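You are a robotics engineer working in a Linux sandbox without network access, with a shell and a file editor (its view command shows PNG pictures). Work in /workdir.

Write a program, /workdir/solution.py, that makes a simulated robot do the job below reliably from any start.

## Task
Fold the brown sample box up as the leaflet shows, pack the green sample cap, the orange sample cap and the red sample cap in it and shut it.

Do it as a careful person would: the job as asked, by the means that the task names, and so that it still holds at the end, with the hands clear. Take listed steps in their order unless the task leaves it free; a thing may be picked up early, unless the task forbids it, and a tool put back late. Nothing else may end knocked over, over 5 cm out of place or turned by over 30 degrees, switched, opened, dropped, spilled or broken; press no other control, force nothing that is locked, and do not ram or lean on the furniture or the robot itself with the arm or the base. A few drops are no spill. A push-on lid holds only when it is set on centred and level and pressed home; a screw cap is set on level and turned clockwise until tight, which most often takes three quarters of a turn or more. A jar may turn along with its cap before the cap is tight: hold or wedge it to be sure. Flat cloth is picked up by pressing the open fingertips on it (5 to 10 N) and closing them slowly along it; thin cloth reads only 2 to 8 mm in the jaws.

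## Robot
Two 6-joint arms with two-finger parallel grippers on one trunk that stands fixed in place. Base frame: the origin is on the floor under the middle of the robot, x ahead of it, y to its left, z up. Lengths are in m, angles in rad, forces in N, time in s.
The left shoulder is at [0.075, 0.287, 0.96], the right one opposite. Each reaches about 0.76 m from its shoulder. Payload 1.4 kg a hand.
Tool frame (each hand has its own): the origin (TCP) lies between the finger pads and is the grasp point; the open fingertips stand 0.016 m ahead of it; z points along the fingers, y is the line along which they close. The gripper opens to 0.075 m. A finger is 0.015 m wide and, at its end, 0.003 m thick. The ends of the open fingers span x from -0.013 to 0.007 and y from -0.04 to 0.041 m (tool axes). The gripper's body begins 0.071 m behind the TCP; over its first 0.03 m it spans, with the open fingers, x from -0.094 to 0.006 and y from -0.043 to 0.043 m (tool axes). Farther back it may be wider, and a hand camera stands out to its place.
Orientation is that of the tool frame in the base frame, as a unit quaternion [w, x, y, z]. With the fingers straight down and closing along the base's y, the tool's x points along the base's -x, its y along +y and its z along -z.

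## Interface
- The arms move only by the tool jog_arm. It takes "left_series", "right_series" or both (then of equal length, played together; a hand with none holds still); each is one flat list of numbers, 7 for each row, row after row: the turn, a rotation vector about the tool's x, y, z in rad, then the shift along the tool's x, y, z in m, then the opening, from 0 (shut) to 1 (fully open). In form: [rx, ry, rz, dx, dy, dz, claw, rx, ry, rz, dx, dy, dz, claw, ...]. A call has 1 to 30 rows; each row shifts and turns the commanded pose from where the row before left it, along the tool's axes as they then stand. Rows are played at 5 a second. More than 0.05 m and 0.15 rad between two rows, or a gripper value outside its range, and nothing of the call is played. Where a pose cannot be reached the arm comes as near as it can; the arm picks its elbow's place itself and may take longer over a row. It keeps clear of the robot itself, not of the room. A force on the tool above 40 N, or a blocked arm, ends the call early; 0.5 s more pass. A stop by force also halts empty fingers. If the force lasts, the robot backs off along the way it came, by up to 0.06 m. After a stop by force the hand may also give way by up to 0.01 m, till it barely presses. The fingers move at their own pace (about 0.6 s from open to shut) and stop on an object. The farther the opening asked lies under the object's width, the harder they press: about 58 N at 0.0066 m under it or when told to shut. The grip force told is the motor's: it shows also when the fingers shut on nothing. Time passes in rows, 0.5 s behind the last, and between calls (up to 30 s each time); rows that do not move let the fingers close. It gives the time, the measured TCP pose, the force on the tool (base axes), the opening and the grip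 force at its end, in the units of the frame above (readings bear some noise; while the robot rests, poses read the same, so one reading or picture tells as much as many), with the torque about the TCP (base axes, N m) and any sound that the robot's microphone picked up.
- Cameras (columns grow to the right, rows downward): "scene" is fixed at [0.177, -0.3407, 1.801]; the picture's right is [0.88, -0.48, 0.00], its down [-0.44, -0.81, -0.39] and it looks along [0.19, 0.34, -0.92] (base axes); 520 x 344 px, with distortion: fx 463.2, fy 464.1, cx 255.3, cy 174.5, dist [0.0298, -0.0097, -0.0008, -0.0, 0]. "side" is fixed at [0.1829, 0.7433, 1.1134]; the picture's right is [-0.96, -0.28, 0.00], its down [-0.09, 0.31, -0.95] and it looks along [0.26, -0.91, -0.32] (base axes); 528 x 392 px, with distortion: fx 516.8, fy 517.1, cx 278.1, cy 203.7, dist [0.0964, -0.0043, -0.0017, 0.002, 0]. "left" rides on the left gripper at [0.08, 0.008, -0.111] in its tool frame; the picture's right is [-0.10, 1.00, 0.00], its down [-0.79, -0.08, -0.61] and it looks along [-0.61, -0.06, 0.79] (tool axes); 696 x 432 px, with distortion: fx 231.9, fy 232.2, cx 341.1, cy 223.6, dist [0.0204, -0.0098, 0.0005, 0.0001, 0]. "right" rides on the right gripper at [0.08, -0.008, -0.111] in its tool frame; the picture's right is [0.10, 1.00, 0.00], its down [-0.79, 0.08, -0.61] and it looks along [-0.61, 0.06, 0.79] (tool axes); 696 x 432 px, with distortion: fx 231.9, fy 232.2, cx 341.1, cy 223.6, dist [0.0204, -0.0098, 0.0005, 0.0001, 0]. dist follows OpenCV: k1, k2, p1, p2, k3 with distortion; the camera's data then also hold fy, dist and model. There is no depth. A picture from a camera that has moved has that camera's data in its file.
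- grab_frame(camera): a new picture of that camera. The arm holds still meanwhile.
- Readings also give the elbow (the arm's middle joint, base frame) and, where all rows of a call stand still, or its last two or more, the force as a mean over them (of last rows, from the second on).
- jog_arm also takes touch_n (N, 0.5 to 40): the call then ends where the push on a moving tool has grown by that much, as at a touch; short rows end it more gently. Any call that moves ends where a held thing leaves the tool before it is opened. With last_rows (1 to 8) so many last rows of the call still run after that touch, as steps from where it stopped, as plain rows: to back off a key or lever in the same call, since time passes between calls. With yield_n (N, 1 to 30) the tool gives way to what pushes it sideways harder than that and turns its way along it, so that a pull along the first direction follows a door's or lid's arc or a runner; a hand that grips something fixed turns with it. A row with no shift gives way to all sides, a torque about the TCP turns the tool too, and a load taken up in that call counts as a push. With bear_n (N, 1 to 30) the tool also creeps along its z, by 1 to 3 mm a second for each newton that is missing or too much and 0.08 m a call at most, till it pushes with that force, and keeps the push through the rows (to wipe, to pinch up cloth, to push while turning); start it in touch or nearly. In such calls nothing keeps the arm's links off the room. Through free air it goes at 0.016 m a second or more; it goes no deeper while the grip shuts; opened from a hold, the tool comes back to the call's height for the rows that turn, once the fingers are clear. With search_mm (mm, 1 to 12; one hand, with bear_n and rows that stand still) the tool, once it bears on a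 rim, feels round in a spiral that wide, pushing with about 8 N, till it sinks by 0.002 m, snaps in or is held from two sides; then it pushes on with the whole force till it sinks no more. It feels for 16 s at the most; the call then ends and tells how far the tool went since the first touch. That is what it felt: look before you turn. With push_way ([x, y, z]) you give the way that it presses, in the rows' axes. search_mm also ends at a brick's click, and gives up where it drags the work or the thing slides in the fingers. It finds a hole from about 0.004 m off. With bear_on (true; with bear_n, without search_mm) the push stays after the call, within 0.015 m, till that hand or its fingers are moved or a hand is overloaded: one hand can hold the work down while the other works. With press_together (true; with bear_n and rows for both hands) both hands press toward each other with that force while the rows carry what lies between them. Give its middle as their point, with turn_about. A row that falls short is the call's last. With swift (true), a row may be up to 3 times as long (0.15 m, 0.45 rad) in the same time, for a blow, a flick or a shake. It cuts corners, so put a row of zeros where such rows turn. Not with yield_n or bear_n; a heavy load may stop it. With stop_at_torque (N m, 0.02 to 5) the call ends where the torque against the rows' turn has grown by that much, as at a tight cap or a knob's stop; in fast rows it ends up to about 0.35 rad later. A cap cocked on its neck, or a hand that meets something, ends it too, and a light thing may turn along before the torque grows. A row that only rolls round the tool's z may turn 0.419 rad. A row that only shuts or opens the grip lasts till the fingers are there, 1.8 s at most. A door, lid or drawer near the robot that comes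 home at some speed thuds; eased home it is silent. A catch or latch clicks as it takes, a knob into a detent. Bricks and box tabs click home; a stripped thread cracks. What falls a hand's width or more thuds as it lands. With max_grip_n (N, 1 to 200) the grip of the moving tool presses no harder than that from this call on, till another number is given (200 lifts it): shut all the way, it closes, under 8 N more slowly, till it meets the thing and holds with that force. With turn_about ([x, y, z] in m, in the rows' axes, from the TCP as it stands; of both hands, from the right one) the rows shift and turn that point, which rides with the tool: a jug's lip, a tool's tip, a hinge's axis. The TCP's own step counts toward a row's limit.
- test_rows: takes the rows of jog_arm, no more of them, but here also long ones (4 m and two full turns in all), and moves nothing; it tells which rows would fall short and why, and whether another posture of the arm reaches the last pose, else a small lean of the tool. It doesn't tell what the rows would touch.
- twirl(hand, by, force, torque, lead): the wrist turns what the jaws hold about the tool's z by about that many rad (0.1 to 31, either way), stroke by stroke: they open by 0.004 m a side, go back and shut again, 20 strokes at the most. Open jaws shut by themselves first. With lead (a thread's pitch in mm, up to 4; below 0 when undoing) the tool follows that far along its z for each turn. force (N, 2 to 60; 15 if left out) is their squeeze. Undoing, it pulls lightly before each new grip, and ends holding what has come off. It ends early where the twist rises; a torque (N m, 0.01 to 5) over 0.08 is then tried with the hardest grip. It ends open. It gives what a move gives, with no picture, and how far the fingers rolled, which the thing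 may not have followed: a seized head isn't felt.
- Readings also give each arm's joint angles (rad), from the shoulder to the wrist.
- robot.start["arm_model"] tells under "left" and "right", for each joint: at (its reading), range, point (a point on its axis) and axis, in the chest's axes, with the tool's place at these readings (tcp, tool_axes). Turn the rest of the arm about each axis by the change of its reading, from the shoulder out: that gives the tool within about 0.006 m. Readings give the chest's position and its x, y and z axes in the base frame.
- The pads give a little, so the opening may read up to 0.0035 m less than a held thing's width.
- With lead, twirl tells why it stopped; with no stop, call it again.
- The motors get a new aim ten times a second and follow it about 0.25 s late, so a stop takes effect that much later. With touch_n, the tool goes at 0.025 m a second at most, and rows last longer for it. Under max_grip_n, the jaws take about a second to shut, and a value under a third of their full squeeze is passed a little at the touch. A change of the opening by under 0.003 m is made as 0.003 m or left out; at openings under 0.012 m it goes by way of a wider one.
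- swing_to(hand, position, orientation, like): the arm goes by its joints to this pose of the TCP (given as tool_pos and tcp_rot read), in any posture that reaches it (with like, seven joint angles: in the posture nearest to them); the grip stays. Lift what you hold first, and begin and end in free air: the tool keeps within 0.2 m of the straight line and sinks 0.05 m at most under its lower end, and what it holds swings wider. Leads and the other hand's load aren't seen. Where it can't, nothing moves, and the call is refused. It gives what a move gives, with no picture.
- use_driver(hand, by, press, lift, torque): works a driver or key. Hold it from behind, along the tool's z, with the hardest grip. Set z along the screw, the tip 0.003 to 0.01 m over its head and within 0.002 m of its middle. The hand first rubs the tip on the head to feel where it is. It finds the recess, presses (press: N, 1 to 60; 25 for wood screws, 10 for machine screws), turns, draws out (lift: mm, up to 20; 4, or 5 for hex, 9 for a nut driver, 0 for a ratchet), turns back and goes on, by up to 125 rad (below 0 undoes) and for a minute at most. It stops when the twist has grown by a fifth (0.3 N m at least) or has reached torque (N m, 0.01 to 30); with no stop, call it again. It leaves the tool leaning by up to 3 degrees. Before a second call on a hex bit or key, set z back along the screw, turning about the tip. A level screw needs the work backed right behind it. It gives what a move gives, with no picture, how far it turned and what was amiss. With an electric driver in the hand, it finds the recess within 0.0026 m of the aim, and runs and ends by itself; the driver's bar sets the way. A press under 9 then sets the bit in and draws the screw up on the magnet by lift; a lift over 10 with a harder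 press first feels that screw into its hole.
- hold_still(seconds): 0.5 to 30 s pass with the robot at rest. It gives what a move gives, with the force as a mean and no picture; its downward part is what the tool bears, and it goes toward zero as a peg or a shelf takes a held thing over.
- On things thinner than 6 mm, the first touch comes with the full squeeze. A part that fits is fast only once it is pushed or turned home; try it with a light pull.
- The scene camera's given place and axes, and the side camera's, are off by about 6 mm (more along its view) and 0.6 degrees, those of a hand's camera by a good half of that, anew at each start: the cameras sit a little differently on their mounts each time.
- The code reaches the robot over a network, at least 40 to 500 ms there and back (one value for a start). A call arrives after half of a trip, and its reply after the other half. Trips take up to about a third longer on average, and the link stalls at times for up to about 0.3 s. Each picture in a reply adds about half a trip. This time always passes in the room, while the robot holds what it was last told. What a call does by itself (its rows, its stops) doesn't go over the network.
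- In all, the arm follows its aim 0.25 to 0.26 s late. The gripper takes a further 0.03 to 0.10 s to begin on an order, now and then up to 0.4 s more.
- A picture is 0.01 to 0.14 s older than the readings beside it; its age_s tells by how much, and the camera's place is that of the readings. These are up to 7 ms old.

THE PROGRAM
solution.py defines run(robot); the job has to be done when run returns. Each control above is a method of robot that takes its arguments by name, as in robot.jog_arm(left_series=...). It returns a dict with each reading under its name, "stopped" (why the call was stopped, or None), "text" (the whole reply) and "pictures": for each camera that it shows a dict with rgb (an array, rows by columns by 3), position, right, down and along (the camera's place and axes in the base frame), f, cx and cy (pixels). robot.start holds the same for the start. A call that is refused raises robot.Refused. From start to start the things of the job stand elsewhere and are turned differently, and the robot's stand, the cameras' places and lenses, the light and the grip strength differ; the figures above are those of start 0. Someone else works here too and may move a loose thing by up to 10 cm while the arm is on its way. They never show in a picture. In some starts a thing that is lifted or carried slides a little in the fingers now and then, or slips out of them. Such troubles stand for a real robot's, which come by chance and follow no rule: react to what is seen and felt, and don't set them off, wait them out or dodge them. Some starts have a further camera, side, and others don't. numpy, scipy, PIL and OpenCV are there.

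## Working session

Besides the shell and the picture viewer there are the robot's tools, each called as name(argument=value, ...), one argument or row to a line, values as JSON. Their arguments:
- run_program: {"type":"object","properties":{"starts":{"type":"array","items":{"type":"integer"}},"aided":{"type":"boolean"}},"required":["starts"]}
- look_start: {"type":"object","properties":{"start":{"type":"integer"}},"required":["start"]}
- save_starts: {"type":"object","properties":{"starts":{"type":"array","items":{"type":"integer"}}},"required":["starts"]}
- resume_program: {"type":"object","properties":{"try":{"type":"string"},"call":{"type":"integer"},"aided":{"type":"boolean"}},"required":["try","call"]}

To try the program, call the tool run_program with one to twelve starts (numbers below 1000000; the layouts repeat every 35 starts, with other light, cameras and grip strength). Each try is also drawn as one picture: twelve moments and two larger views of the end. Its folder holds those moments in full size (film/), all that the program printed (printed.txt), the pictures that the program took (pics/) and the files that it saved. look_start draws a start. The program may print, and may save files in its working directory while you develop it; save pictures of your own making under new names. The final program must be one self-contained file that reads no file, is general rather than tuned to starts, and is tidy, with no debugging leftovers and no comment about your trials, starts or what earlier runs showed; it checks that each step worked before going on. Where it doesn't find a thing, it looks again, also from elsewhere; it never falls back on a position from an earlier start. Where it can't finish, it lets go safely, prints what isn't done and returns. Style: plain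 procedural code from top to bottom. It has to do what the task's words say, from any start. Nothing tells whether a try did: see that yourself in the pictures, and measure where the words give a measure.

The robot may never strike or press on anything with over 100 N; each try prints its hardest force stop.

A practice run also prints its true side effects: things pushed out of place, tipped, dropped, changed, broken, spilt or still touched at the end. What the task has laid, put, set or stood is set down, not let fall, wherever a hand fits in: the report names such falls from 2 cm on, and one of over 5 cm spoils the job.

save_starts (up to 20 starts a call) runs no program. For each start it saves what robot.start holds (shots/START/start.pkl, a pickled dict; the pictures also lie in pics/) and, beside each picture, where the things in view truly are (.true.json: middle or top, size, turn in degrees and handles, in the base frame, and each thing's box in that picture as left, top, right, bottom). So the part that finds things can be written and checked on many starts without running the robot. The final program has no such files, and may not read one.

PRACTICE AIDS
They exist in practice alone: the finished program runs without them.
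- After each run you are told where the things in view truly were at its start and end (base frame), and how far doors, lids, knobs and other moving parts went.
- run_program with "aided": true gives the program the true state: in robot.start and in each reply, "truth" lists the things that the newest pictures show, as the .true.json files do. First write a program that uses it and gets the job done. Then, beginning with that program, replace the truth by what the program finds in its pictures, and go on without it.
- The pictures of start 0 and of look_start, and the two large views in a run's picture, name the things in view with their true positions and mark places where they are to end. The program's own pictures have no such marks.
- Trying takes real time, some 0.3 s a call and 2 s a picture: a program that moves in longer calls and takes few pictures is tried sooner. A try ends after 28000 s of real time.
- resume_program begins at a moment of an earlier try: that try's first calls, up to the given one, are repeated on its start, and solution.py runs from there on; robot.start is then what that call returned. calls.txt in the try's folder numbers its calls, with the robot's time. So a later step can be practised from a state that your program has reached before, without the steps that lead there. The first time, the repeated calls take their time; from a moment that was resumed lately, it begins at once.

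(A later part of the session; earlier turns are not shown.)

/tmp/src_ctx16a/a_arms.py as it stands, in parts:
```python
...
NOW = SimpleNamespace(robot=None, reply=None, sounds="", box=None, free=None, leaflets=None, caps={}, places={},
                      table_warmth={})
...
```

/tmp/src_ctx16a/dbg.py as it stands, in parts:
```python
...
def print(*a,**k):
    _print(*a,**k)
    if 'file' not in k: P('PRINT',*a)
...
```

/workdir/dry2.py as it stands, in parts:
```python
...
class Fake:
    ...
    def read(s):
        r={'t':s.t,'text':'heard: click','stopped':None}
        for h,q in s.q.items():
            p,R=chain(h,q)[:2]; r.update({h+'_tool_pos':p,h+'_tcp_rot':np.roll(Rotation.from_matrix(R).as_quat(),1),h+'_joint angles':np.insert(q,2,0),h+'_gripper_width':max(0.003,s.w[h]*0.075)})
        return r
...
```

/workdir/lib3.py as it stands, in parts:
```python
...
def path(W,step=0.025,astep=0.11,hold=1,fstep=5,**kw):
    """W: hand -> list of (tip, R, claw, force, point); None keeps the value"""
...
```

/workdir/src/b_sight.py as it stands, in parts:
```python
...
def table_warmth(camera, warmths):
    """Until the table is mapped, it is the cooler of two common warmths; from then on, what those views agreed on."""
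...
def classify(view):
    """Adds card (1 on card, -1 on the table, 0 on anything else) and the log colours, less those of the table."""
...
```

```bash
cd /workdir; cat ld.py; cat src/dbg.py; ls runs/074_start237854 runs/074_start237854/pics
```

```text
import glob,sys,pickle,os
src=''.join(open(f).read() for f in sorted(glob.glob('/workdir/src/[a-z]_*.py')))
exec(src); np.set_printoptions(precision=4, suppress=True, linewidth=250)
def mkview(d): return classify(SimpleNamespace(**d))
def overlay(v,box,pose=None,k=2):
    im=cv2.resize(v.rgb[:,:,::-1],None,fx=k,fy=k,interpolation=cv2.INTER_CUBIC).copy(); pose=pose or v.pose
    m=match_edges(v,box,pose,3)
    for s in solids(box):
        px=project(v,s,pose); n=len(px)//2
        cv2.polylines(im,[np.int32((px[:n]+.5)*k*8-4)],True,(255,0,0),1,cv2.LINE_AA,shift=3)
    for p in m.pixels: cv2.circle(im,tuple(np.int32((p+.5)*k*8-4)),8,(0,0,255),-1,shift=3)
    return im

# ======================= development hooks (never in the final file)
import sys, pickle, time, traceback, copy, os
np.set_printoptions(precision=4, suppress=True, linewidth=250)
OUT=open('out.txt','w')
def P(*a): print(*a,file=OUT,flush=True)
NAMES={'left side':'left side','right side':'right side','left front ear':'left front ear','right front ear':'right front ear','left back ear':'left back ear','right back ear':'right back ear','front wall':'front','wall top':'top','inner wall':'inner','back wall':'back','lid':'lid','lid flap':'flap','left lid wing':'left wing','right lid wing':'right wing'}
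SH={'left side':'LS','right side':'RS','left front ear':'LFE','right front ear':'RFE','left back ear':'LBE','right back ear':'RBE','front':'FW','top':'WT','inner':'IW','back':'BW','lid':'lid','flap':'LF','left wing':'LW','right wing':'RW'}
PIV={'front wall':(-66.7,0),'back wall':(66.6,0),'left side':(0,101.5),'right side':(0,-101.5)}
DB=SimpleNamespace(truth={},calls=0,n=0,t0=time.time(),off=np.zeros(3),last='',save=True,base='')
def truth_of(T):
    A=[];Bb=[];d={}
    for t in T:
        n=t['name'][17:]
        if t['name']=='brown sample box': A.append((0,0));Bb.append(t['centre'][:2]); d['z']=t['centre'][2]*1e3-741; d['tilt']=t['tilt']
        if n in PIV: A.append(PIV[n]);Bb.append(t['pivot'][:2])
        if n in NAMES and 'now' in t: d[NAMES[n]]=t['now']
    if len(A)>1:
        A=np.array(A)/1e3;Bb=np.array(Bb); a=A-A.mean(0);b=Bb-Bb.mean(0)
        y=np.degrees(np.arctan2((a[:,0]*b[:,1]-a[:,1]*b[:,0]).sum(),(a*b).sum())); c=Bb.mean(0)-about(UP,y)[:2,:2]@A.mean(0); d.update(x=c[0],y=c[1],yaw=y)
    caps=[t['centre'] for t in T if t['name']=='sample cap']
    if caps: d['caps']=caps
    return d
class Spy:
    def __init__(s,r): s.r=r; s.start=r.start; s.Refused=r.Refused
    def __getattr__(s,k):
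        f=getattr(s.r,k)
        def g(**kw):
            r=f(**kw); DB.calls+=1; DB.prev=dict(DB.truth); DB.truth.update(truth_of(r.get('truth',[])))
            extra=[l for l in r['text'].split('\n') if l.strip() and not l.startswith(('left_','right_','t:','chest','left joints','right joints','stops so far'))]
            if (extra or r['stopped']) and k!='grab_frame': P('  !!',r['t'],[e[:200] for e in extra])
            return r
        return g
def angles(d,ref=None,tol=1.5): return ' '.join(f'{SH[n]}{d[n]:.0f}' for n in SH if n in d and abs(d[n]-(ref or {}).get(n,0))>tol)
def caller():
    f=sys._getframe(2)
    while f.f_code.co_name in ('play','move','go','travel','servo','settle','_play','<lambda>'): f=f.f_back
    return f'{f.f_code.co_name}:{f.f_lineno-f.f_code.co_firstlineno}'
def true_in_box():
    T=DB.truth
    if not NOW.box or 'x' not in T: return ''
    p=in_box(np.array([T['x']+DB.off[0],T['y']+DB.off[1],0])); return f" box[{p[0]:.0f} {p[1]:.0f} {wrap(T['yaw']+DB.off[2]-NOW.box['yaw']):.1f}]"+(f" z{T['z']:.0f} tilt{T['tilt']}" if T.get('tilt') or T.get('z',0)>1.5 else '')
_play=play
def play(targets,**kw):
    try: _play(targets,**kw)
    finally:
        s=f"{caller():16s} t{NOW.reply['t']:.0f}"; v=lambda a: '['+' '.join(f'{x:.0f}' for x in a)+']'
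        for h in targets:
            p=where(h)[0]; F=np.array(NOW.reply.get(h+'_mean force',NOW.reply[h+'_force']))
            if NOW.box: s+=f" {h[0]}{v(in_box(p))} e{v(in_box(p)-in_box(ARM[h].aim['at']))} w{gap(h):.0f} F{v(about(UP,-NOW.box['yaw'])@F)}"
        P(s,angles(DB.truth,NOW.box)+true_in_box())
_take_view=take_view
def take_view(c):
    v=_take_view(c); DB.n+=1; v.n=DB.n
    if DB.save:
        os.makedirs('views',exist_ok=True)
        pickle.dump(dict({k:x for k,x in vars(v).items() if k not in('colours','warmth','card','light')},truth=dict(DB.truth),box=copy.deepcopy(NOW.box),t=NOW.reply['t'],off=DB.off),open(f'views/{DB.n:03d}.pkl','wb'))
    return v
_sight_blank=sight_blank
def sight_blank(view,box):
    ok=_sight_blank(view,box); P('sight',view.camera,ok,np.round((view.seen[0]-view.pose[0])*1e3,1),np.round(np.degrees(rotvec(view.seen[1]@view.pose[1].T)),2),np.round(view.apexes.ravel(),1)); return ok
_fit_arms=fit_arms
def fit_arms(views,box):
    t=time.time(); r=_fit_arms(views,box); T=DB.truth
    if 'x' in T: DB.off=np.array([NOW.box['x']-T['x'],NOW.box['y']-T['y'],wrap(NOW.box['yaw']-T['yaw'])])
    P('fit_arms',len(views),round(r,2),'off',np.round(DB.off*[1e3,1e3,1],1),f'{time.time()-t:.1f}s')
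    if len(views)>9:
        for h in HANDS: e=ARM[h].error; P('  ',h,np.round(np.degrees(e[:6]),1),np.round(e[6:9]*1e3,1),np.round(np.degrees(e[9:11]),1),np.round(e[11:14]*1e3,1),np.round(np.degrees(e[14:]),2))
        tr=rot(np.radians(NOW.box['yaw']-box['yaw'])*UP); E=[]
        for v in views:
            p=flat([NOW.box['x'],NOW.box['y']])+tr@(v.seen[0]-flat([box['x'],box['y']])); w=rotvec(tr@v.seen[1]@v.pose[1].T); tcp=true_pose(v.camera,v.q,ARM[v.camera].error)[0]
            E.append(np.r_[(p-v.pose[0]+np.cross(w,tcp-p))*1e3,np.degrees(w)])
        P('   rms at tcp',np.round(np.sqrt(np.mean(np.square(E),0)),2),'max',np.round(np.abs(E).max(0),2))
    return r
def dump(tag):
    os.makedirs('states',exist_ok=True)
    pickle.dump(dict(now={k:v for k,v in vars(NOW).items() if k not in('robot','reply')},arm={h:vars(a) for h,a in ARM.items()},truth=DB.truth,off=DB.off,calls=DB.calls,n=DB.n),open(f'states/{DB.calls:04d}.pkl','wb'))
    P(f'## state {DB.calls} t{NOW.reply["t"]:.0f} real{time.time()-DB.t0:.0f} {tag}')
def diffs(box):
    T=DB.truth
    return ' '.join(f'{SH[n]}{box[n]:.0f}'+(f'({T[n]:.0f})' if n in T and abs(T[n]-box[n])>2.5 else '') for n in SH if abs(box[n])>2.5 or abs(T.get(n,0))>2.5)
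_measure=measure
def measure(views,*a):
    t=time.time(); r=_measure(views,*a); P(f'  measure v{views[0].n} hits{r.hits} share{r.share:.2f} {time.time()-t:.1f}s',diffs(r.box)); return r
_survey=survey
def survey(*a,**k):
    r=_survey(*a,**k); b=NOW.box; P(f"SURVEY {b['x']:.3f} {b['y']:.3f} {b['yaw']%360:.1f}",diffs(b)+true_in_box()); dump('survey'); return r
_find_cap=find_cap
def find_cap(views,colour):
    r=_find_cap(views,colour); C=np.array(DB.truth.get('caps',[[0,0,0]]))[:,:2]+DB.off[:2]
    P('  cap',colour,len(views),r,'' if r is None else np.round((r-C[np.argmin(np.linalg.norm(C-r,axis=1))])*1e3,1)); return r
_move_cap=move_cap
def move_cap(colour,*a):
    P('MOVE CAP',colour,NOW.caps[colour]); _move_cap(colour,*a); P('  put at',NOW.caps[colour]); dump('cap')
_luf=lid_under_finger
def lid_under_finger():
    r=_luf(); P('  lid by finger',round(r,1),'true',round(DB.truth.get('lid',0)+DB.truth.get('back',0)-90,1)); return r
_print=print
def print(*a,**k):
    _print(*a,**k)
    if 'file' not in k: P('PRINT',*a)
def wrap_step(name,step):
    def f():
        dump('step '+name); step()
        if step is set_up: P('places',{k:np.round(v,3).tolist() for k,v in NOW.places.items()},'edges',np.round(table_edges(),3),'caps',NOW.caps)
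    return name,f
ALL=STEPS; STEPS=tuple(wrap_step(*s) for s in STEPS); _run=run
def resume(robot,run_no):
    """loads the state saved at this call"""
    import glob
    folder=glob.glob(f'/workdir/runs/{run_no}*')[0]; S=pickle.load(open(folder+f'/states/{RESUME_CALL:04d}.pkl','rb'))
    NOW.robot,NOW.reply=Spy(robot),robot.start; vars(NOW).update(S['now'])
    for h in HANDS: vars(ARM[h]).update(S['arm'][h])
    DB.truth,DB.off,DB.calls,DB.n=S['truth'],S['off'],S['calls'],S['n']; DB.truth.update(truth_of(robot.start.get('truth',[])))
def guarded(f):
    try: f()
    except Exception: P(traceback.format_exc()); _print(traceback.format_exc()[-600:])
    dump('end')
def run(robot):
    DB.truth=truth_of(robot.start.get('truth',[])); guarded(lambda:_run(Spy(robot)))
runs/074_start237854:
calls.txt
film
film.png
pics
printed.txt
solution.py

runs/074_start237854/pics:
000_left.json
000_left.png
000_right.json
000_right.png
000_scene.json
000_scene.png
000_side.json
000_side.png
002_scene.json
002_scene.png
003_left.json
003_left.png
004_right.json
004_right.png
006_left.json
006_left.png
009_left.json
009_left.png
011_left.json
011_left.png
014_left.json
014_left.png
016_left.json
016_left.png
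019_left.json
019_left.png
021_left.json
021_left.png
026_right.json
026_right.png
029_right.json
029_right.png
031_right.json
031_right.png
034_right.json
034_right.png
036_right.json
036_right.png
039_right.json
039_right.png
041_right.json
041_right.png
046_scene.json
046_scene.png
047_left.json
047_left.png
048_right.json
048_right.png
050_left.json
050_left.png
053_left.json
053_left.png
055_left.json
055_left.png
058_left.json
058_left.png
060_left.json
060_left.png
063_left.json
063_left.png
065_left.json
065_left.png
070_right.json
070_right.png
073_right.json
073_right.png
075_right.json
075_right.png
078_right.json
078_right.png
080_right.json
080_right.png
083_right.json
083_right.png
085_right.json
085_right.png
090_scene.json
090_scene.png
091_left.json
091_left.png
092_right.json
092_right.png
094_left.json
094_left.png
097_left.json
097_left.png
099_left.json
099_left.png
102_left.json
102_left.png
104_left.json
104_left.png
106_left.json
106_left.png
109_left.json
109_left.png
114_right.json
114_right.png
116_right.json
116_right.png
118_right.json
118_right.png
121_right.json
121_right.png
123_right.json
123_right.png
126_right.json
126_right.png
128_right.json
128_right.png
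```

```bash
cd /workdir; cat runs/074_start237854/pics/003_left.json; cat > /tmp/cls.py <<'EOF'
exec(open('/workdir/ld.py').read())
import json
def loadv(p):
    j=json.load(open(p[:-4]+'.json')); cam=os.path.basename(p)[4:-4]
    v=SimpleNamespace(**j); v.camera=cam; v.rgb=cv2.imread(p)[:,:,::-1].copy()
    axes = Rotation.from_matrix(np.array([v.right, v.down, v.along]).T).as_matrix()
    v.pose=np.array(v.position),axes
    return classify(v)
if __name__=='__main__':
    d=sys.argv[1]; ims=[]
    for n in sys.argv[2:]:
        v=loadv(glob.glob(f'{d}/pics/{n}_*.png')[0]); print(n,v.camera,NOW.table_warmth[v.camera][-1])
        a=cv2.resize(v.rgb[:,:,::-1],(520,322)); b=cv2.resize(cv2.cvtColor(np.uint8(v.card*127+128),cv2.COLOR_GRAY2BGR),(520,322))
        c=cv2.resize(cv2.applyColorMap(np.uint8(np.clip(v.warmth/0.9,0,1)*255),cv2.COLORMAP_TURBO),(520,322))
        ims.append(np.hstack([a,b,c]))
    cv2.imwrite('/tmp/cls.png',np.vstack(ims))
EOF
python3 /tmp/cls.py runs/074_start237854 002 003 004 006 026
```

```text
{"position": [0.191, 0.3093, 1.0364], "right": [0.103, 0.9946, 0.0133], "down": [0.7821, -0.0892, 0.6167], "along": [0.6146, -0.0531, -0.7871], "f": 231.9, "cx": 341.1, "cy": 223.6, "fy": 232.2, "dist": [0.0204, -0.0098, 0.0005, 0.0001, 0], "model": "radial", "age_s": 0.028}002 scene 0.285
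003 left 0.085
004 right 0.225
006 left 0.085
026 right 0.235
```

View /tmp/cls.png

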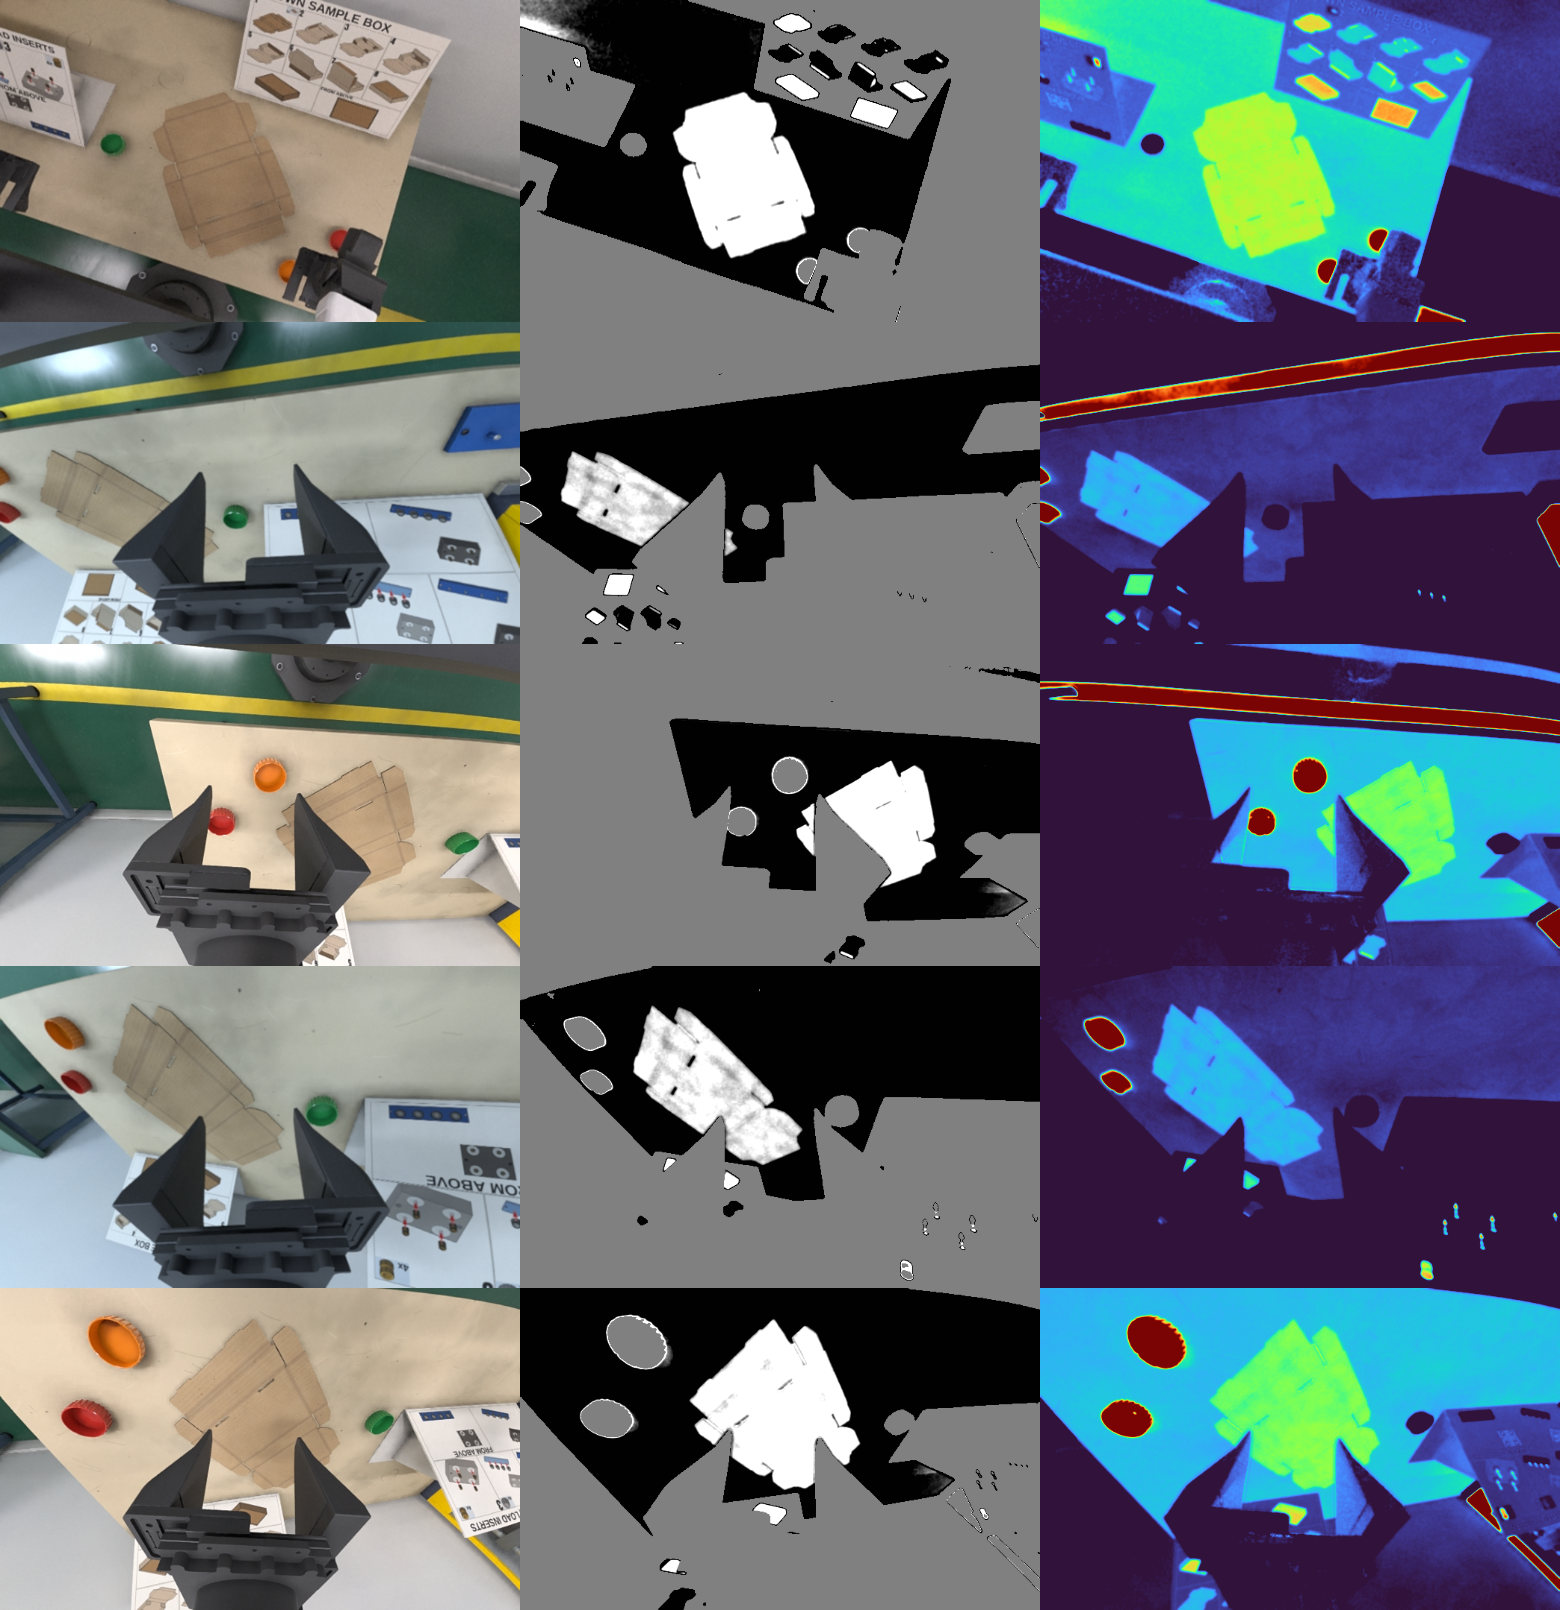

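```bash
cd /workdir; ls shots | tr '\n' ' '; ls shots/$(ls shots | head -1) shots/$(ls shots | head -1)/pics; cat shots/$(ls shots | head -1)/pics/000_scene.true.json | head -c 1500
```

```text
0 1 10 11 12 13 14 15 16 17 18 19 2 20 21 22 23 24 25 26 27 28 29 3 30 31 32 33 34 4 5 6 7 8 9 shots/0:
pics
start.pkl

shots/0/pics:
000_left.json
000_left.png
000_left.true.json
000_right.json
000_right.png
000_right.true.json
000_scene.json
000_scene.png
000_scene.true.json
000_side.json
000_side.png
000_side.true.json
{"time_s": 0.0, "things": [{"name": "brown sample box", "centre": [0.378, 0.014, 0.741], "size": [0.203, 0.133, 0.003], "yaw": -88.0, "tilt": 0, "foot_top_z": [0.74, 0.743], "box": [211, 149, 301, 243]}, {"name": "sample cap", "centre": [0.31, 0.229, 0.753], "size": [0.058, 0.058, 0.026], "yaw": -104.0, "tilt": 0, "foot_top_z": [0.74, 0.766], "box": [179, 131, 203, 146]}, {"name": "brown sample box inside", "top": [0.38, 0.014, 0.743], "size": [0.176, 0.096], "yaw": -88.0}, {"name": "sample cap", "centre": [0.351, -0.22, 0.753], "size": [0.058, 0.058, 0.026], "yaw": 77.0, "tilt": 0, "foot_top_z": [0.74, 0.766], "box": [282, 269, 308, 298]}, {"name": "sample cap", "centre": [0.515, -0.219, 0.753], "size": [0.058, 0.058, 0.026], "yaw": 14.0, "tilt": 0, "foot_top_z": [0.74, 0.766], "box": [342, 235, 370, 262]}, {"name": "brown sample box left front ear", "centre": [0.285, 0.133, 0.741], "handles": [[0.266, 0.123, 0.741]], "moves": "turns", "axis": [-0.04, 1.0, 0.0], "pivot": [0.31, 0.134, 0.741], "now": 0.0, "shut_open": [90.0, 0.0], "box": [188, 161, 211, 183]}, {"name": "brown sample box wall top", "centre": [0.267, 0.01, 0.741], "moves": "turns", "axis": [-0.04, 1.0, 0.0], "pivot": [0.271, 0.01, 0.741], "now": -0.0, "shut_open": [90.0, 0.0], "box": [194, 183, 237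, 252]}, {"name": "brown sample box inner wall", "centre": [0.244, 0.009, 0.741], "handles": [[0.232, 0.009, 0.741]], "moves": "turns", "axis": [-0.04, 1.0, 0.0], "pivot": [0.264, 0.01, 0.741], "now": 0.0, "shut_open"
```

save_starts(
  starts=[1001,1002,1003,1004,1005,1006,1007,1008,1009,1010,1011,1012,1013,1014,1015,1016,1017,1018,1019,1020],
)

```text
shots/1001: start.pkl, pics/000_scene.true.json, pics/000_right.true.json, pics/000_left.true.json, pics/000_side.true.json
shots/1002: start.pkl, pics/000_scene.true.json, pics/000_right.true.json, pics/000_left.true.json, pics/000_side.true.json
shots/1003: start.pkl, pics/000_scene.true.json, pics/000_right.true.json, pics/000_left.true.json, pics/000_side.true.json
shots/1004: start.pkl, pics/000_scene.true.json, pics/000_right.true.json, pics/000_left.true.json, pics/000_side.true.json
shots/1005: start.pkl, pics/000_scene.true.json, pics/000_right.true.json, pics/000_left.true.json, pics/000_side.true.json
shots/1006: start.pkl, pics/000_scene.true.json, pics/000_right.true.json, pics/000_left.true.json, pics/000_side.true.json
shots/1007: start.pkl, pics/000_scene.true.json, pics/000_right.true.json, pics/000_left.true.json, pics/000_side.true.json
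shots/1008: start.pkl, pics/000_scene.true.json, pics/000_right.true.json, pics/000_left.true.json, pics/000_side.true.json
shots/1009: start.pkl, pics/000_scene.true.json, pics/000_right.true.json, pics/000_left.true.json, pics/000_side.true.json
shots/1010: start.pkl, pics/000_scene.true.json, pics/000_right.true.json, pics/000_left.true.json, pics/000_side.true.json
shots/1011: start.pkl, pics/000_scene.true.json, pics/000_right.true.json, pics/000_left.true.json, pics/000_side.true.json
shots/1012: start.pkl, pics/000_scene.true.json, pics/000_right.true.json, pics/000_left.true.json, pics/000_side.true.json
shots/1013: start.pkl, pics/000_scene.true.json, pics/000_right.true.json, pics/000_left.true.json, pics/000_side.true.json
shots/1014: start.pkl, pics/000_scene.true.json, pics/000_right.true.json, pics/000_left.true.json, pics/000_side.true.json
shots/1015: start.pkl, pics/000_scene.true.json, pics/000_right.true.json, pics/000_left.true.json, pics/000_side.true.json
shots/1016: start.pkl, pics/000_scene.true.json, pics/000_right.true.json, pics/000_left.true.json, pics/000_side.true.json
shots/1017: start.pkl, pics/000_scene.true.json, pics/000_right.true.json, pics/000_left.true.json, pics/000_side.true.json
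shots/1018: start.pkl, pics/000_scene.true.json, pics/000_right.true.json, pics/000_left.true.json, pics/000_side.true.json
shots/1019: start.pkl, pics/000_scene.true.json, pics/000_right.true.json, pics/000_left.true.json, pics/000_side.true.json
shots/1020: start.pkl, pics/000_scene.true.json, pics/000_right.true.json, pics/000_left.true.json, pics/000_side.true.json
```

save_starts(
  starts=[1021,1022,1023,1024,1025,1026,1027,1028,1029,1030,1031,1032,1033,1034,1035,1036,1037,1038,1039,237854],
)

```text
shots/1021: start.pkl, pics/000_scene.true.json, pics/000_right.true.json, pics/000_left.true.json, pics/000_side.true.json
shots/1022: start.pkl, pics/000_scene.true.json, pics/000_right.true.json, pics/000_left.true.json, pics/000_side.true.json
shots/1023: start.pkl, pics/000_scene.true.json, pics/000_right.true.json, pics/000_left.true.json, pics/000_side.true.json
shots/1024: start.pkl, pics/000_scene.true.json, pics/000_right.true.json, pics/000_left.true.json, pics/000_side.true.json
shots/1025: start.pkl, pics/000_scene.true.json, pics/000_right.true.json, pics/000_left.true.json, pics/000_side.true.json
shots/1026: start.pkl, pics/000_scene.true.json, pics/000_right.true.json, pics/000_left.true.json, pics/000_side.true.json
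shots/1027: start.pkl, pics/000_scene.true.json, pics/000_right.true.json, pics/000_left.true.json, pics/000_side.true.json
shots/1028: start.pkl, pics/000_scene.true.json, pics/000_right.true.json, pics/000_left.true.json, pics/000_side.true.json
shots/1029: start.pkl, pics/000_scene.true.json, pics/000_right.true.json, pics/000_left.true.json, pics/000_side.true.json
shots/1030: start.pkl, pics/000_scene.true.json, pics/000_right.true.json, pics/000_left.true.json, pics/000_side.true.json
shots/1031: start.pkl, pics/000_scene.true.json, pics/000_right.true.json, pics/000_left.true.json, pics/000_side.true.json
shots/1032: start.pkl, pics/000_scene.true.json, pics/000_right.true.json, pics/000_left.true.json, pics/000_side.true.json
shots/1033: start.pkl, pics/000_scene.true.json, pics/000_right.true.json, pics/000_left.true.json, pics/000_side.true.json
shots/1034: start.pkl, pics/000_scene.true.json, pics/000_right.true.json, pics/000_left.true.json, pics/000_side.true.json
shots/1035: start.pkl, pics/000_scene.true.json, pics/000_right.true.json, pics/000_left.true.json, pics/000_side.true.json
shots/1036: start.pkl, pics/000_scene.true.json, pics/000_right.true.json, pics/000_left.true.json, pics/000_side.true.json
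shots/1037: start.pkl, pics/000_scene.true.json, pics/000_right.true.json, pics/000_left.true.json, pics/000_side.true.json
shots/1038: start.pkl, pics/000_scene.true.json, pics/000_right.true.json, pics/000_left.true.json, pics/000_side.true.json
shots/1039: start.pkl, pics/000_scene.true.json, pics/000_right.true.json, pics/000_left.true.json, pics/000_side.true.json
shots/237854: start.pkl, pics/000_scene.true.json, pics/000_right.true.json, pics/000_left.true.json, pics/000_side.true.json
```

```bash
cd /workdir; ls runs/074_start895827/film; ls runs/074_start895827/pics | tail -40; tail -5 runs/074_start895827/calls.txt | cut -c1-300; wc -l runs/074_start895827/calls.txt
```

```text
00_0s.png
01_55s.png
02_95s.png
03_157s.png
04_221s.png
05_348s.png
06_488s.png
07_707s.png
08_828s.png
09_1024s.png
10_1196s.png
11_1440s.png
594_right.json
594_right.png
597_right.json
597_right.png
607_left.json
607_left.png
608_right.json
608_right.png
611_right.json
611_right.png
623_left.json
623_left.png
624_right.json
624_right.png
627_right.json
627_right.png
638_left.json
638_left.png
639_right.json
639_right.png
674_left.json
674_left.png
675_right.json
675_right.png
709_left.json
709_left.png
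710_right.json
710_right.png
746_left.json
746_left.png
747_right.json
747_right.png
783_left.json
783_left.png
784_right.json
784_right.png
820_left.json
820_left.png
821_right.json
821_right.png
757 1434.5 s jog_arm
758 1436.7 s jog_arm
759 1436.7 s grab_frame
760 1436.9 s grab_frame
761 1439.5 s jog_arm
761 runs/074_start895827/calls.txt
```

View /workdir/runs/074_start895827/film.png

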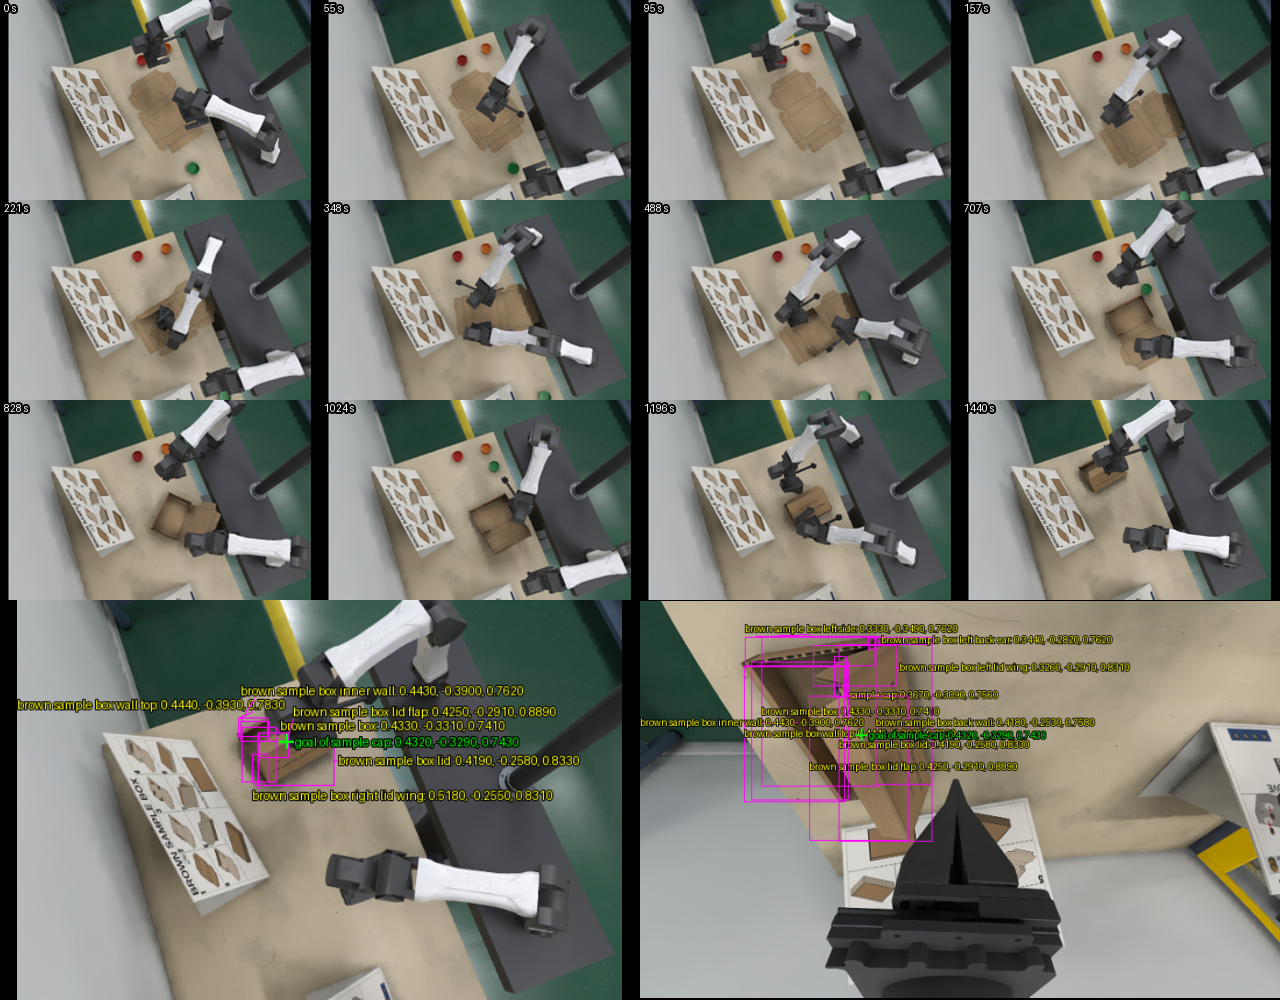

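```bash
cd /workdir; python3 - <<'EOF'
import cv2,numpy as np,glob
d='runs/074_start895827/pics/'
rows=[]
for a,b in ((638,639),(674,675),(709,710),(746,747)):
    rows.append(np.hstack([cv2.imread(glob.glob(d+f'{n}_*.png')[0]) for n in (a,b)]))
cv2.imwrite('/tmp/m.png',np.vstack(rows))
EOF
sed -n 585,761p runs/074_start895827/calls.txt | awk '{printf "%s:%s:%s  ", $1,$2,substr($4,1,4)}'
```

```text
585:1112.1:jog_  586:1113.3:jog_  587:1115.8:jog_  588:1116.8:jog_  589:1119.4:jog_  590:1122.0:jog_  591:1124.7:jog_  592:1126.3:jog_  593:1127.5:jog_  594:1128.7:jog_  595:1129.8:jog_  596:1131.0:jog_  597:1133.6:jog_  598:1134.9:jog_  599:1136.3:jog_  600:1137.7:jog_  601:1139.1:jog_  602:1140.4:jog_  603:1143.0:jog_  604:1145.4:jog_  605:1146.5:jog_  606:1149.3:jog_  607:1150.7:jog_  608:1151.9:jog_  609:1153.9:jog_  610:1156.7:jog_  611:1165.2:hold  612:1166.4:jog_  613:1168.6:jog_  614:1170.2:jog_  615:1171.2:jog_  616:1173.9:jog_  617:1174.0:grab  618:1174.1:grab  619:1177.4:jog_  620:1179.6:jog_  621:1180.8:jog_  622:1183.3:jog_  623:1184.3:jog_  624:1187.1:jog_  625:1189.7:jog_  626:1190.7:jog_  627:1191.6:jog_  628:1192.6:jog_  629:1193.8:jog_  630:1194.9:jog_  631:1196.3:jog_  632:1197.7:jog_  633:1200.3:jog_  634:1202.6:jog_  635:1203.8:jog_  636:1206.6:jog_  637:1208.0:jog_  638:1209.1:jog_  639:1211.1:jog_  640:1212.9:jog_  641:1214.0:jog_  642:1216.0:jog_  643:1218.8:jog_  644:1227.3:hold  645:1228.5:jog_  646:1230.9:jog_  647:1231.8:jog_  648:1233.6:jog_  649:1234.8:jog_  650:1237.5:jog_  651:1237.6:grab  652:1237.7:grab  653:1241.3:jog_  654:1243.4:jog_  655:1244.6:jog_  656:1247.2:jog_  657:1248.1:jog_  658:1250.9:jog_  659:1253.5:jog_  660:1254.7:jog_  661:1255.6:jog_  662:1256.6:jog_  663:1257.8:jog_  664:1258.9:jog_  665:1260.3:jog_  666:1261.7:jog_  667:1263.0:jog_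  668:1264.4:jog_  669:1265.8:jog_  670:1267.2:jog_  671:1268.5:jog_  672:1271.1:jog_  673:1273.5:jog_  674:1274.7:jog_  675:1277.5:jog_  676:1278.8:jog_  677:1280.1:jog_  678:1282.2:jog_  679:1285.0:jog_  680:1293.5:hold  681:1294.7:jog_  682:1297.0:jog_  683:1298.0:jog_  684:1299.8:jog_  685:1300.9:jog_  686:1303.7:jog_  687:1303.8:grab  688:1303.9:grab  689:1307.5:jog_  690:1309.7:jog_  691:1310.9:jog_  692:1313.5:jog_  693:1314.4:jog_  694:1317.4:jog_  695:1320.0:jog_  696:1321.0:jog_  697:1322.1:jog_  698:1323.1:jog_  699:1324.3:jog_  700:1325.5:jog_  701:1326.9:jog_  702:1328.3:jog_  703:1329.6:jog_  704:1331.0:jog_  705:1332.4:jog_  706:1333.8:jog_  707:1335.1:jog_  708:1337.7:jog_  709:1340.1:jog_  710:1341.2:jog_  711:1344.0:jog_  712:1345.4:jog_  713:1346.6:jog_  714:1348.5:jog_  715:1351.3:jog_  716:1359.9:hold  717:1361.0:jog_  718:1363.4:jog_  719:1364.3:jog_  720:1366.1:jog_  721:1367.3:jog_  722:1370.1:jog_  723:1370.1:grab  724:1370.3:grab  725:1373.9:jog_  726:1376.0:jog_  727:1377.2:jog_  728:1379.8:jog_  729:1380.8:jog_  730:1384.2:jog_  731:1386.7:jog_  732:1387.7:jog_  733:1388.7:jog_  734:1389.7:jog_  735:1390.8:jog_  736:1392.0:jog_  737:1393.4:jog_  738:1394.7:jog_  739:1396.1:jog_  740:1397.5:jog_  741:1398.9:jog_  742:1400.2:jog_  743:1401.6:jog_  744:1404.2:jog_  745:1406.6:jog_  746:1407.7:jog_  747:1410.5:jog_  748:1411.9:jog_  749:1413.1:jog_  750:1415.0:jog_  751:1417.8:jog_  752:1426.4:hold  753:1427.6:jog_  754:1429.3:jog_  755:1431.0:jog_  756:1432.2:jog_  757:1434.5:jog_  758:1436.7:jog_  759:1436.7:grab  760:1436.9:grab  761:1439.5:jog_  
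```

View /tmp/m.png

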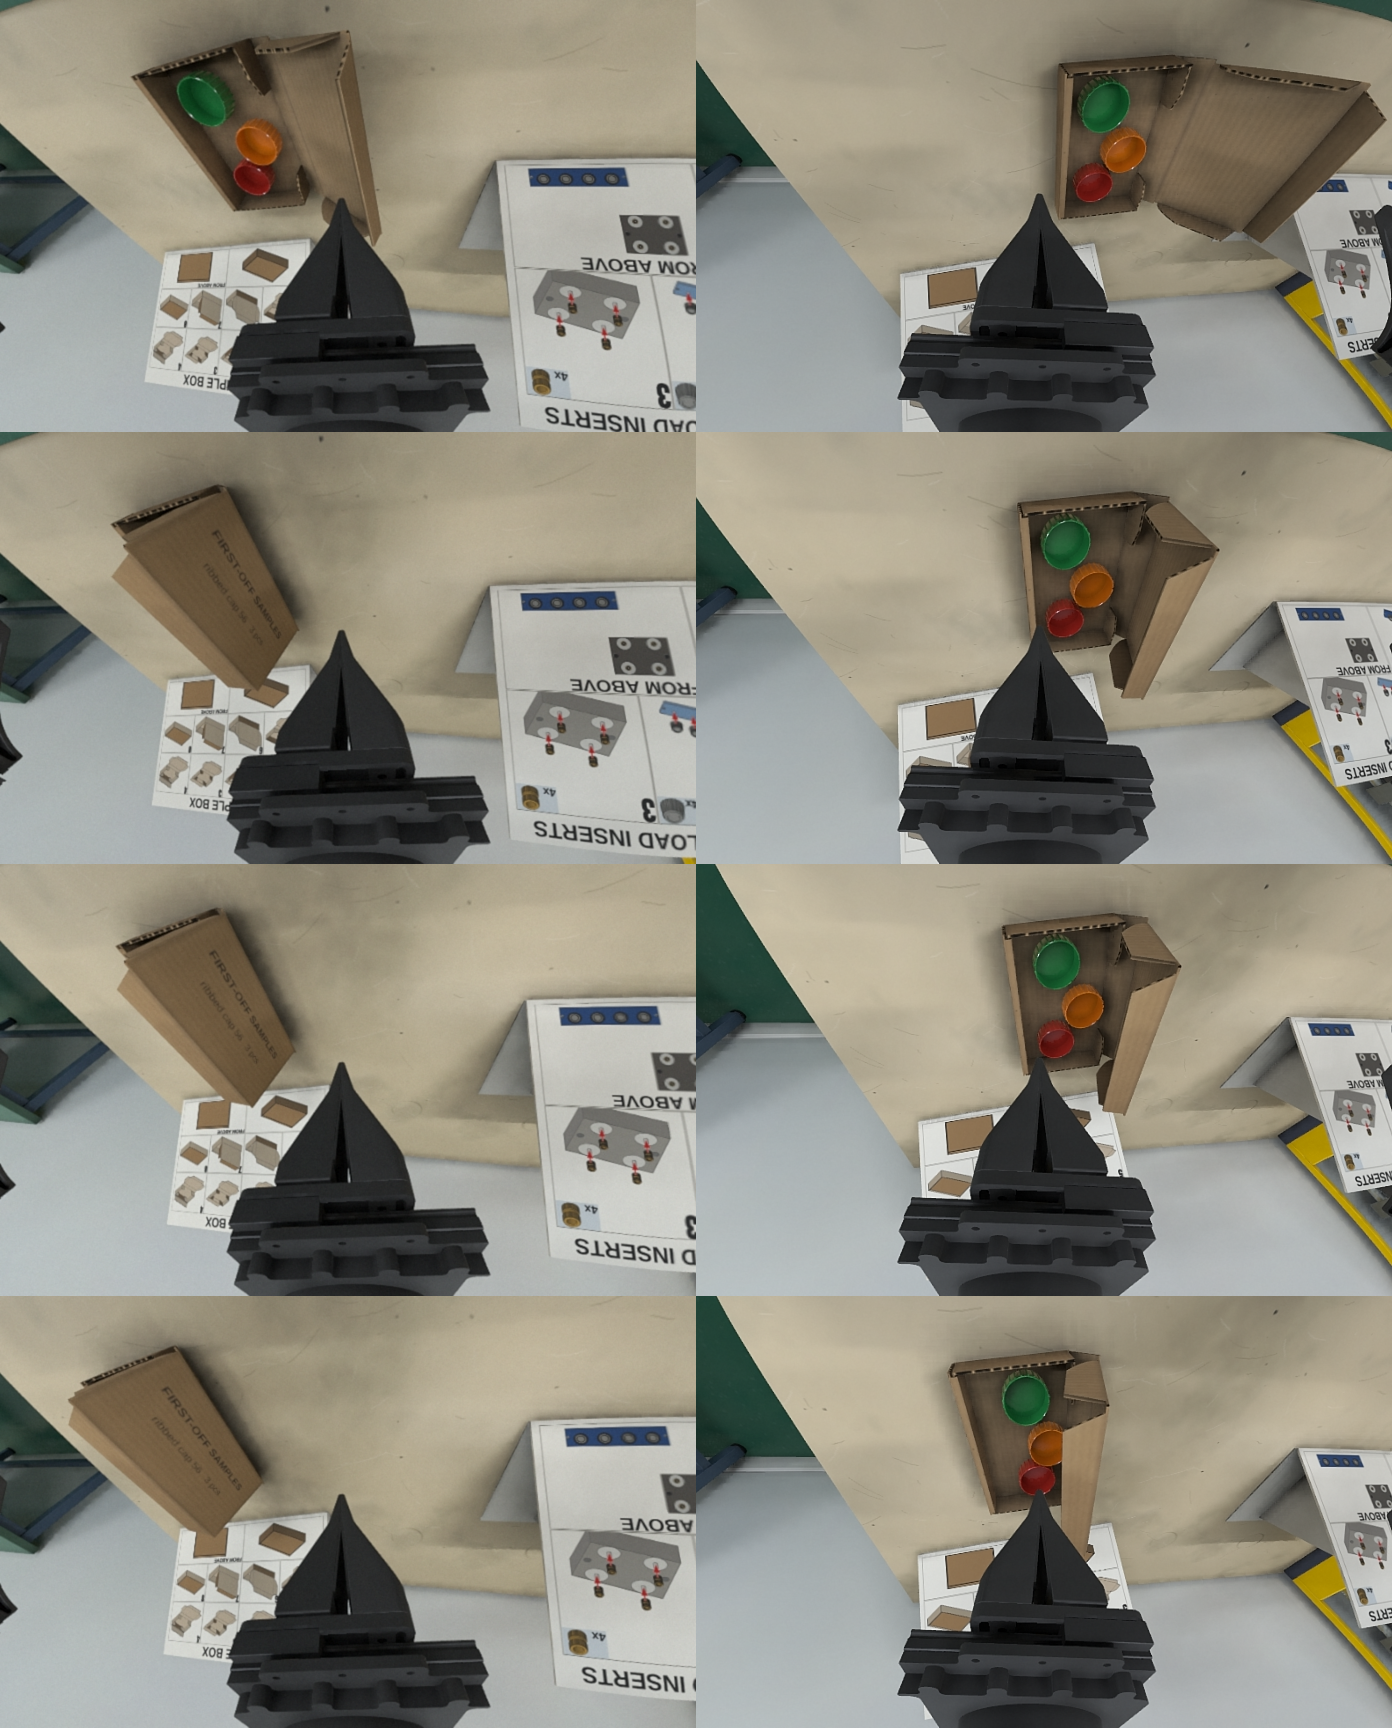

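```bash
cd /workdir; cat exp/f4.py; cat b.sh
```

```text
RESUME_CALL=621
def run(robot):
    resume(robot,'068_start101'); guarded(lambda:(shut(),rest(*HANDS)))
#!/bin/bash
cd /workdir; cat src/[a-z]_*.py src/dbg.py "$@" > solution.py; python3 -m pyflakes solution.py 2>/dev/null | head; python3 -c "compile(open('solution.py').read(),'s','exec')"
```

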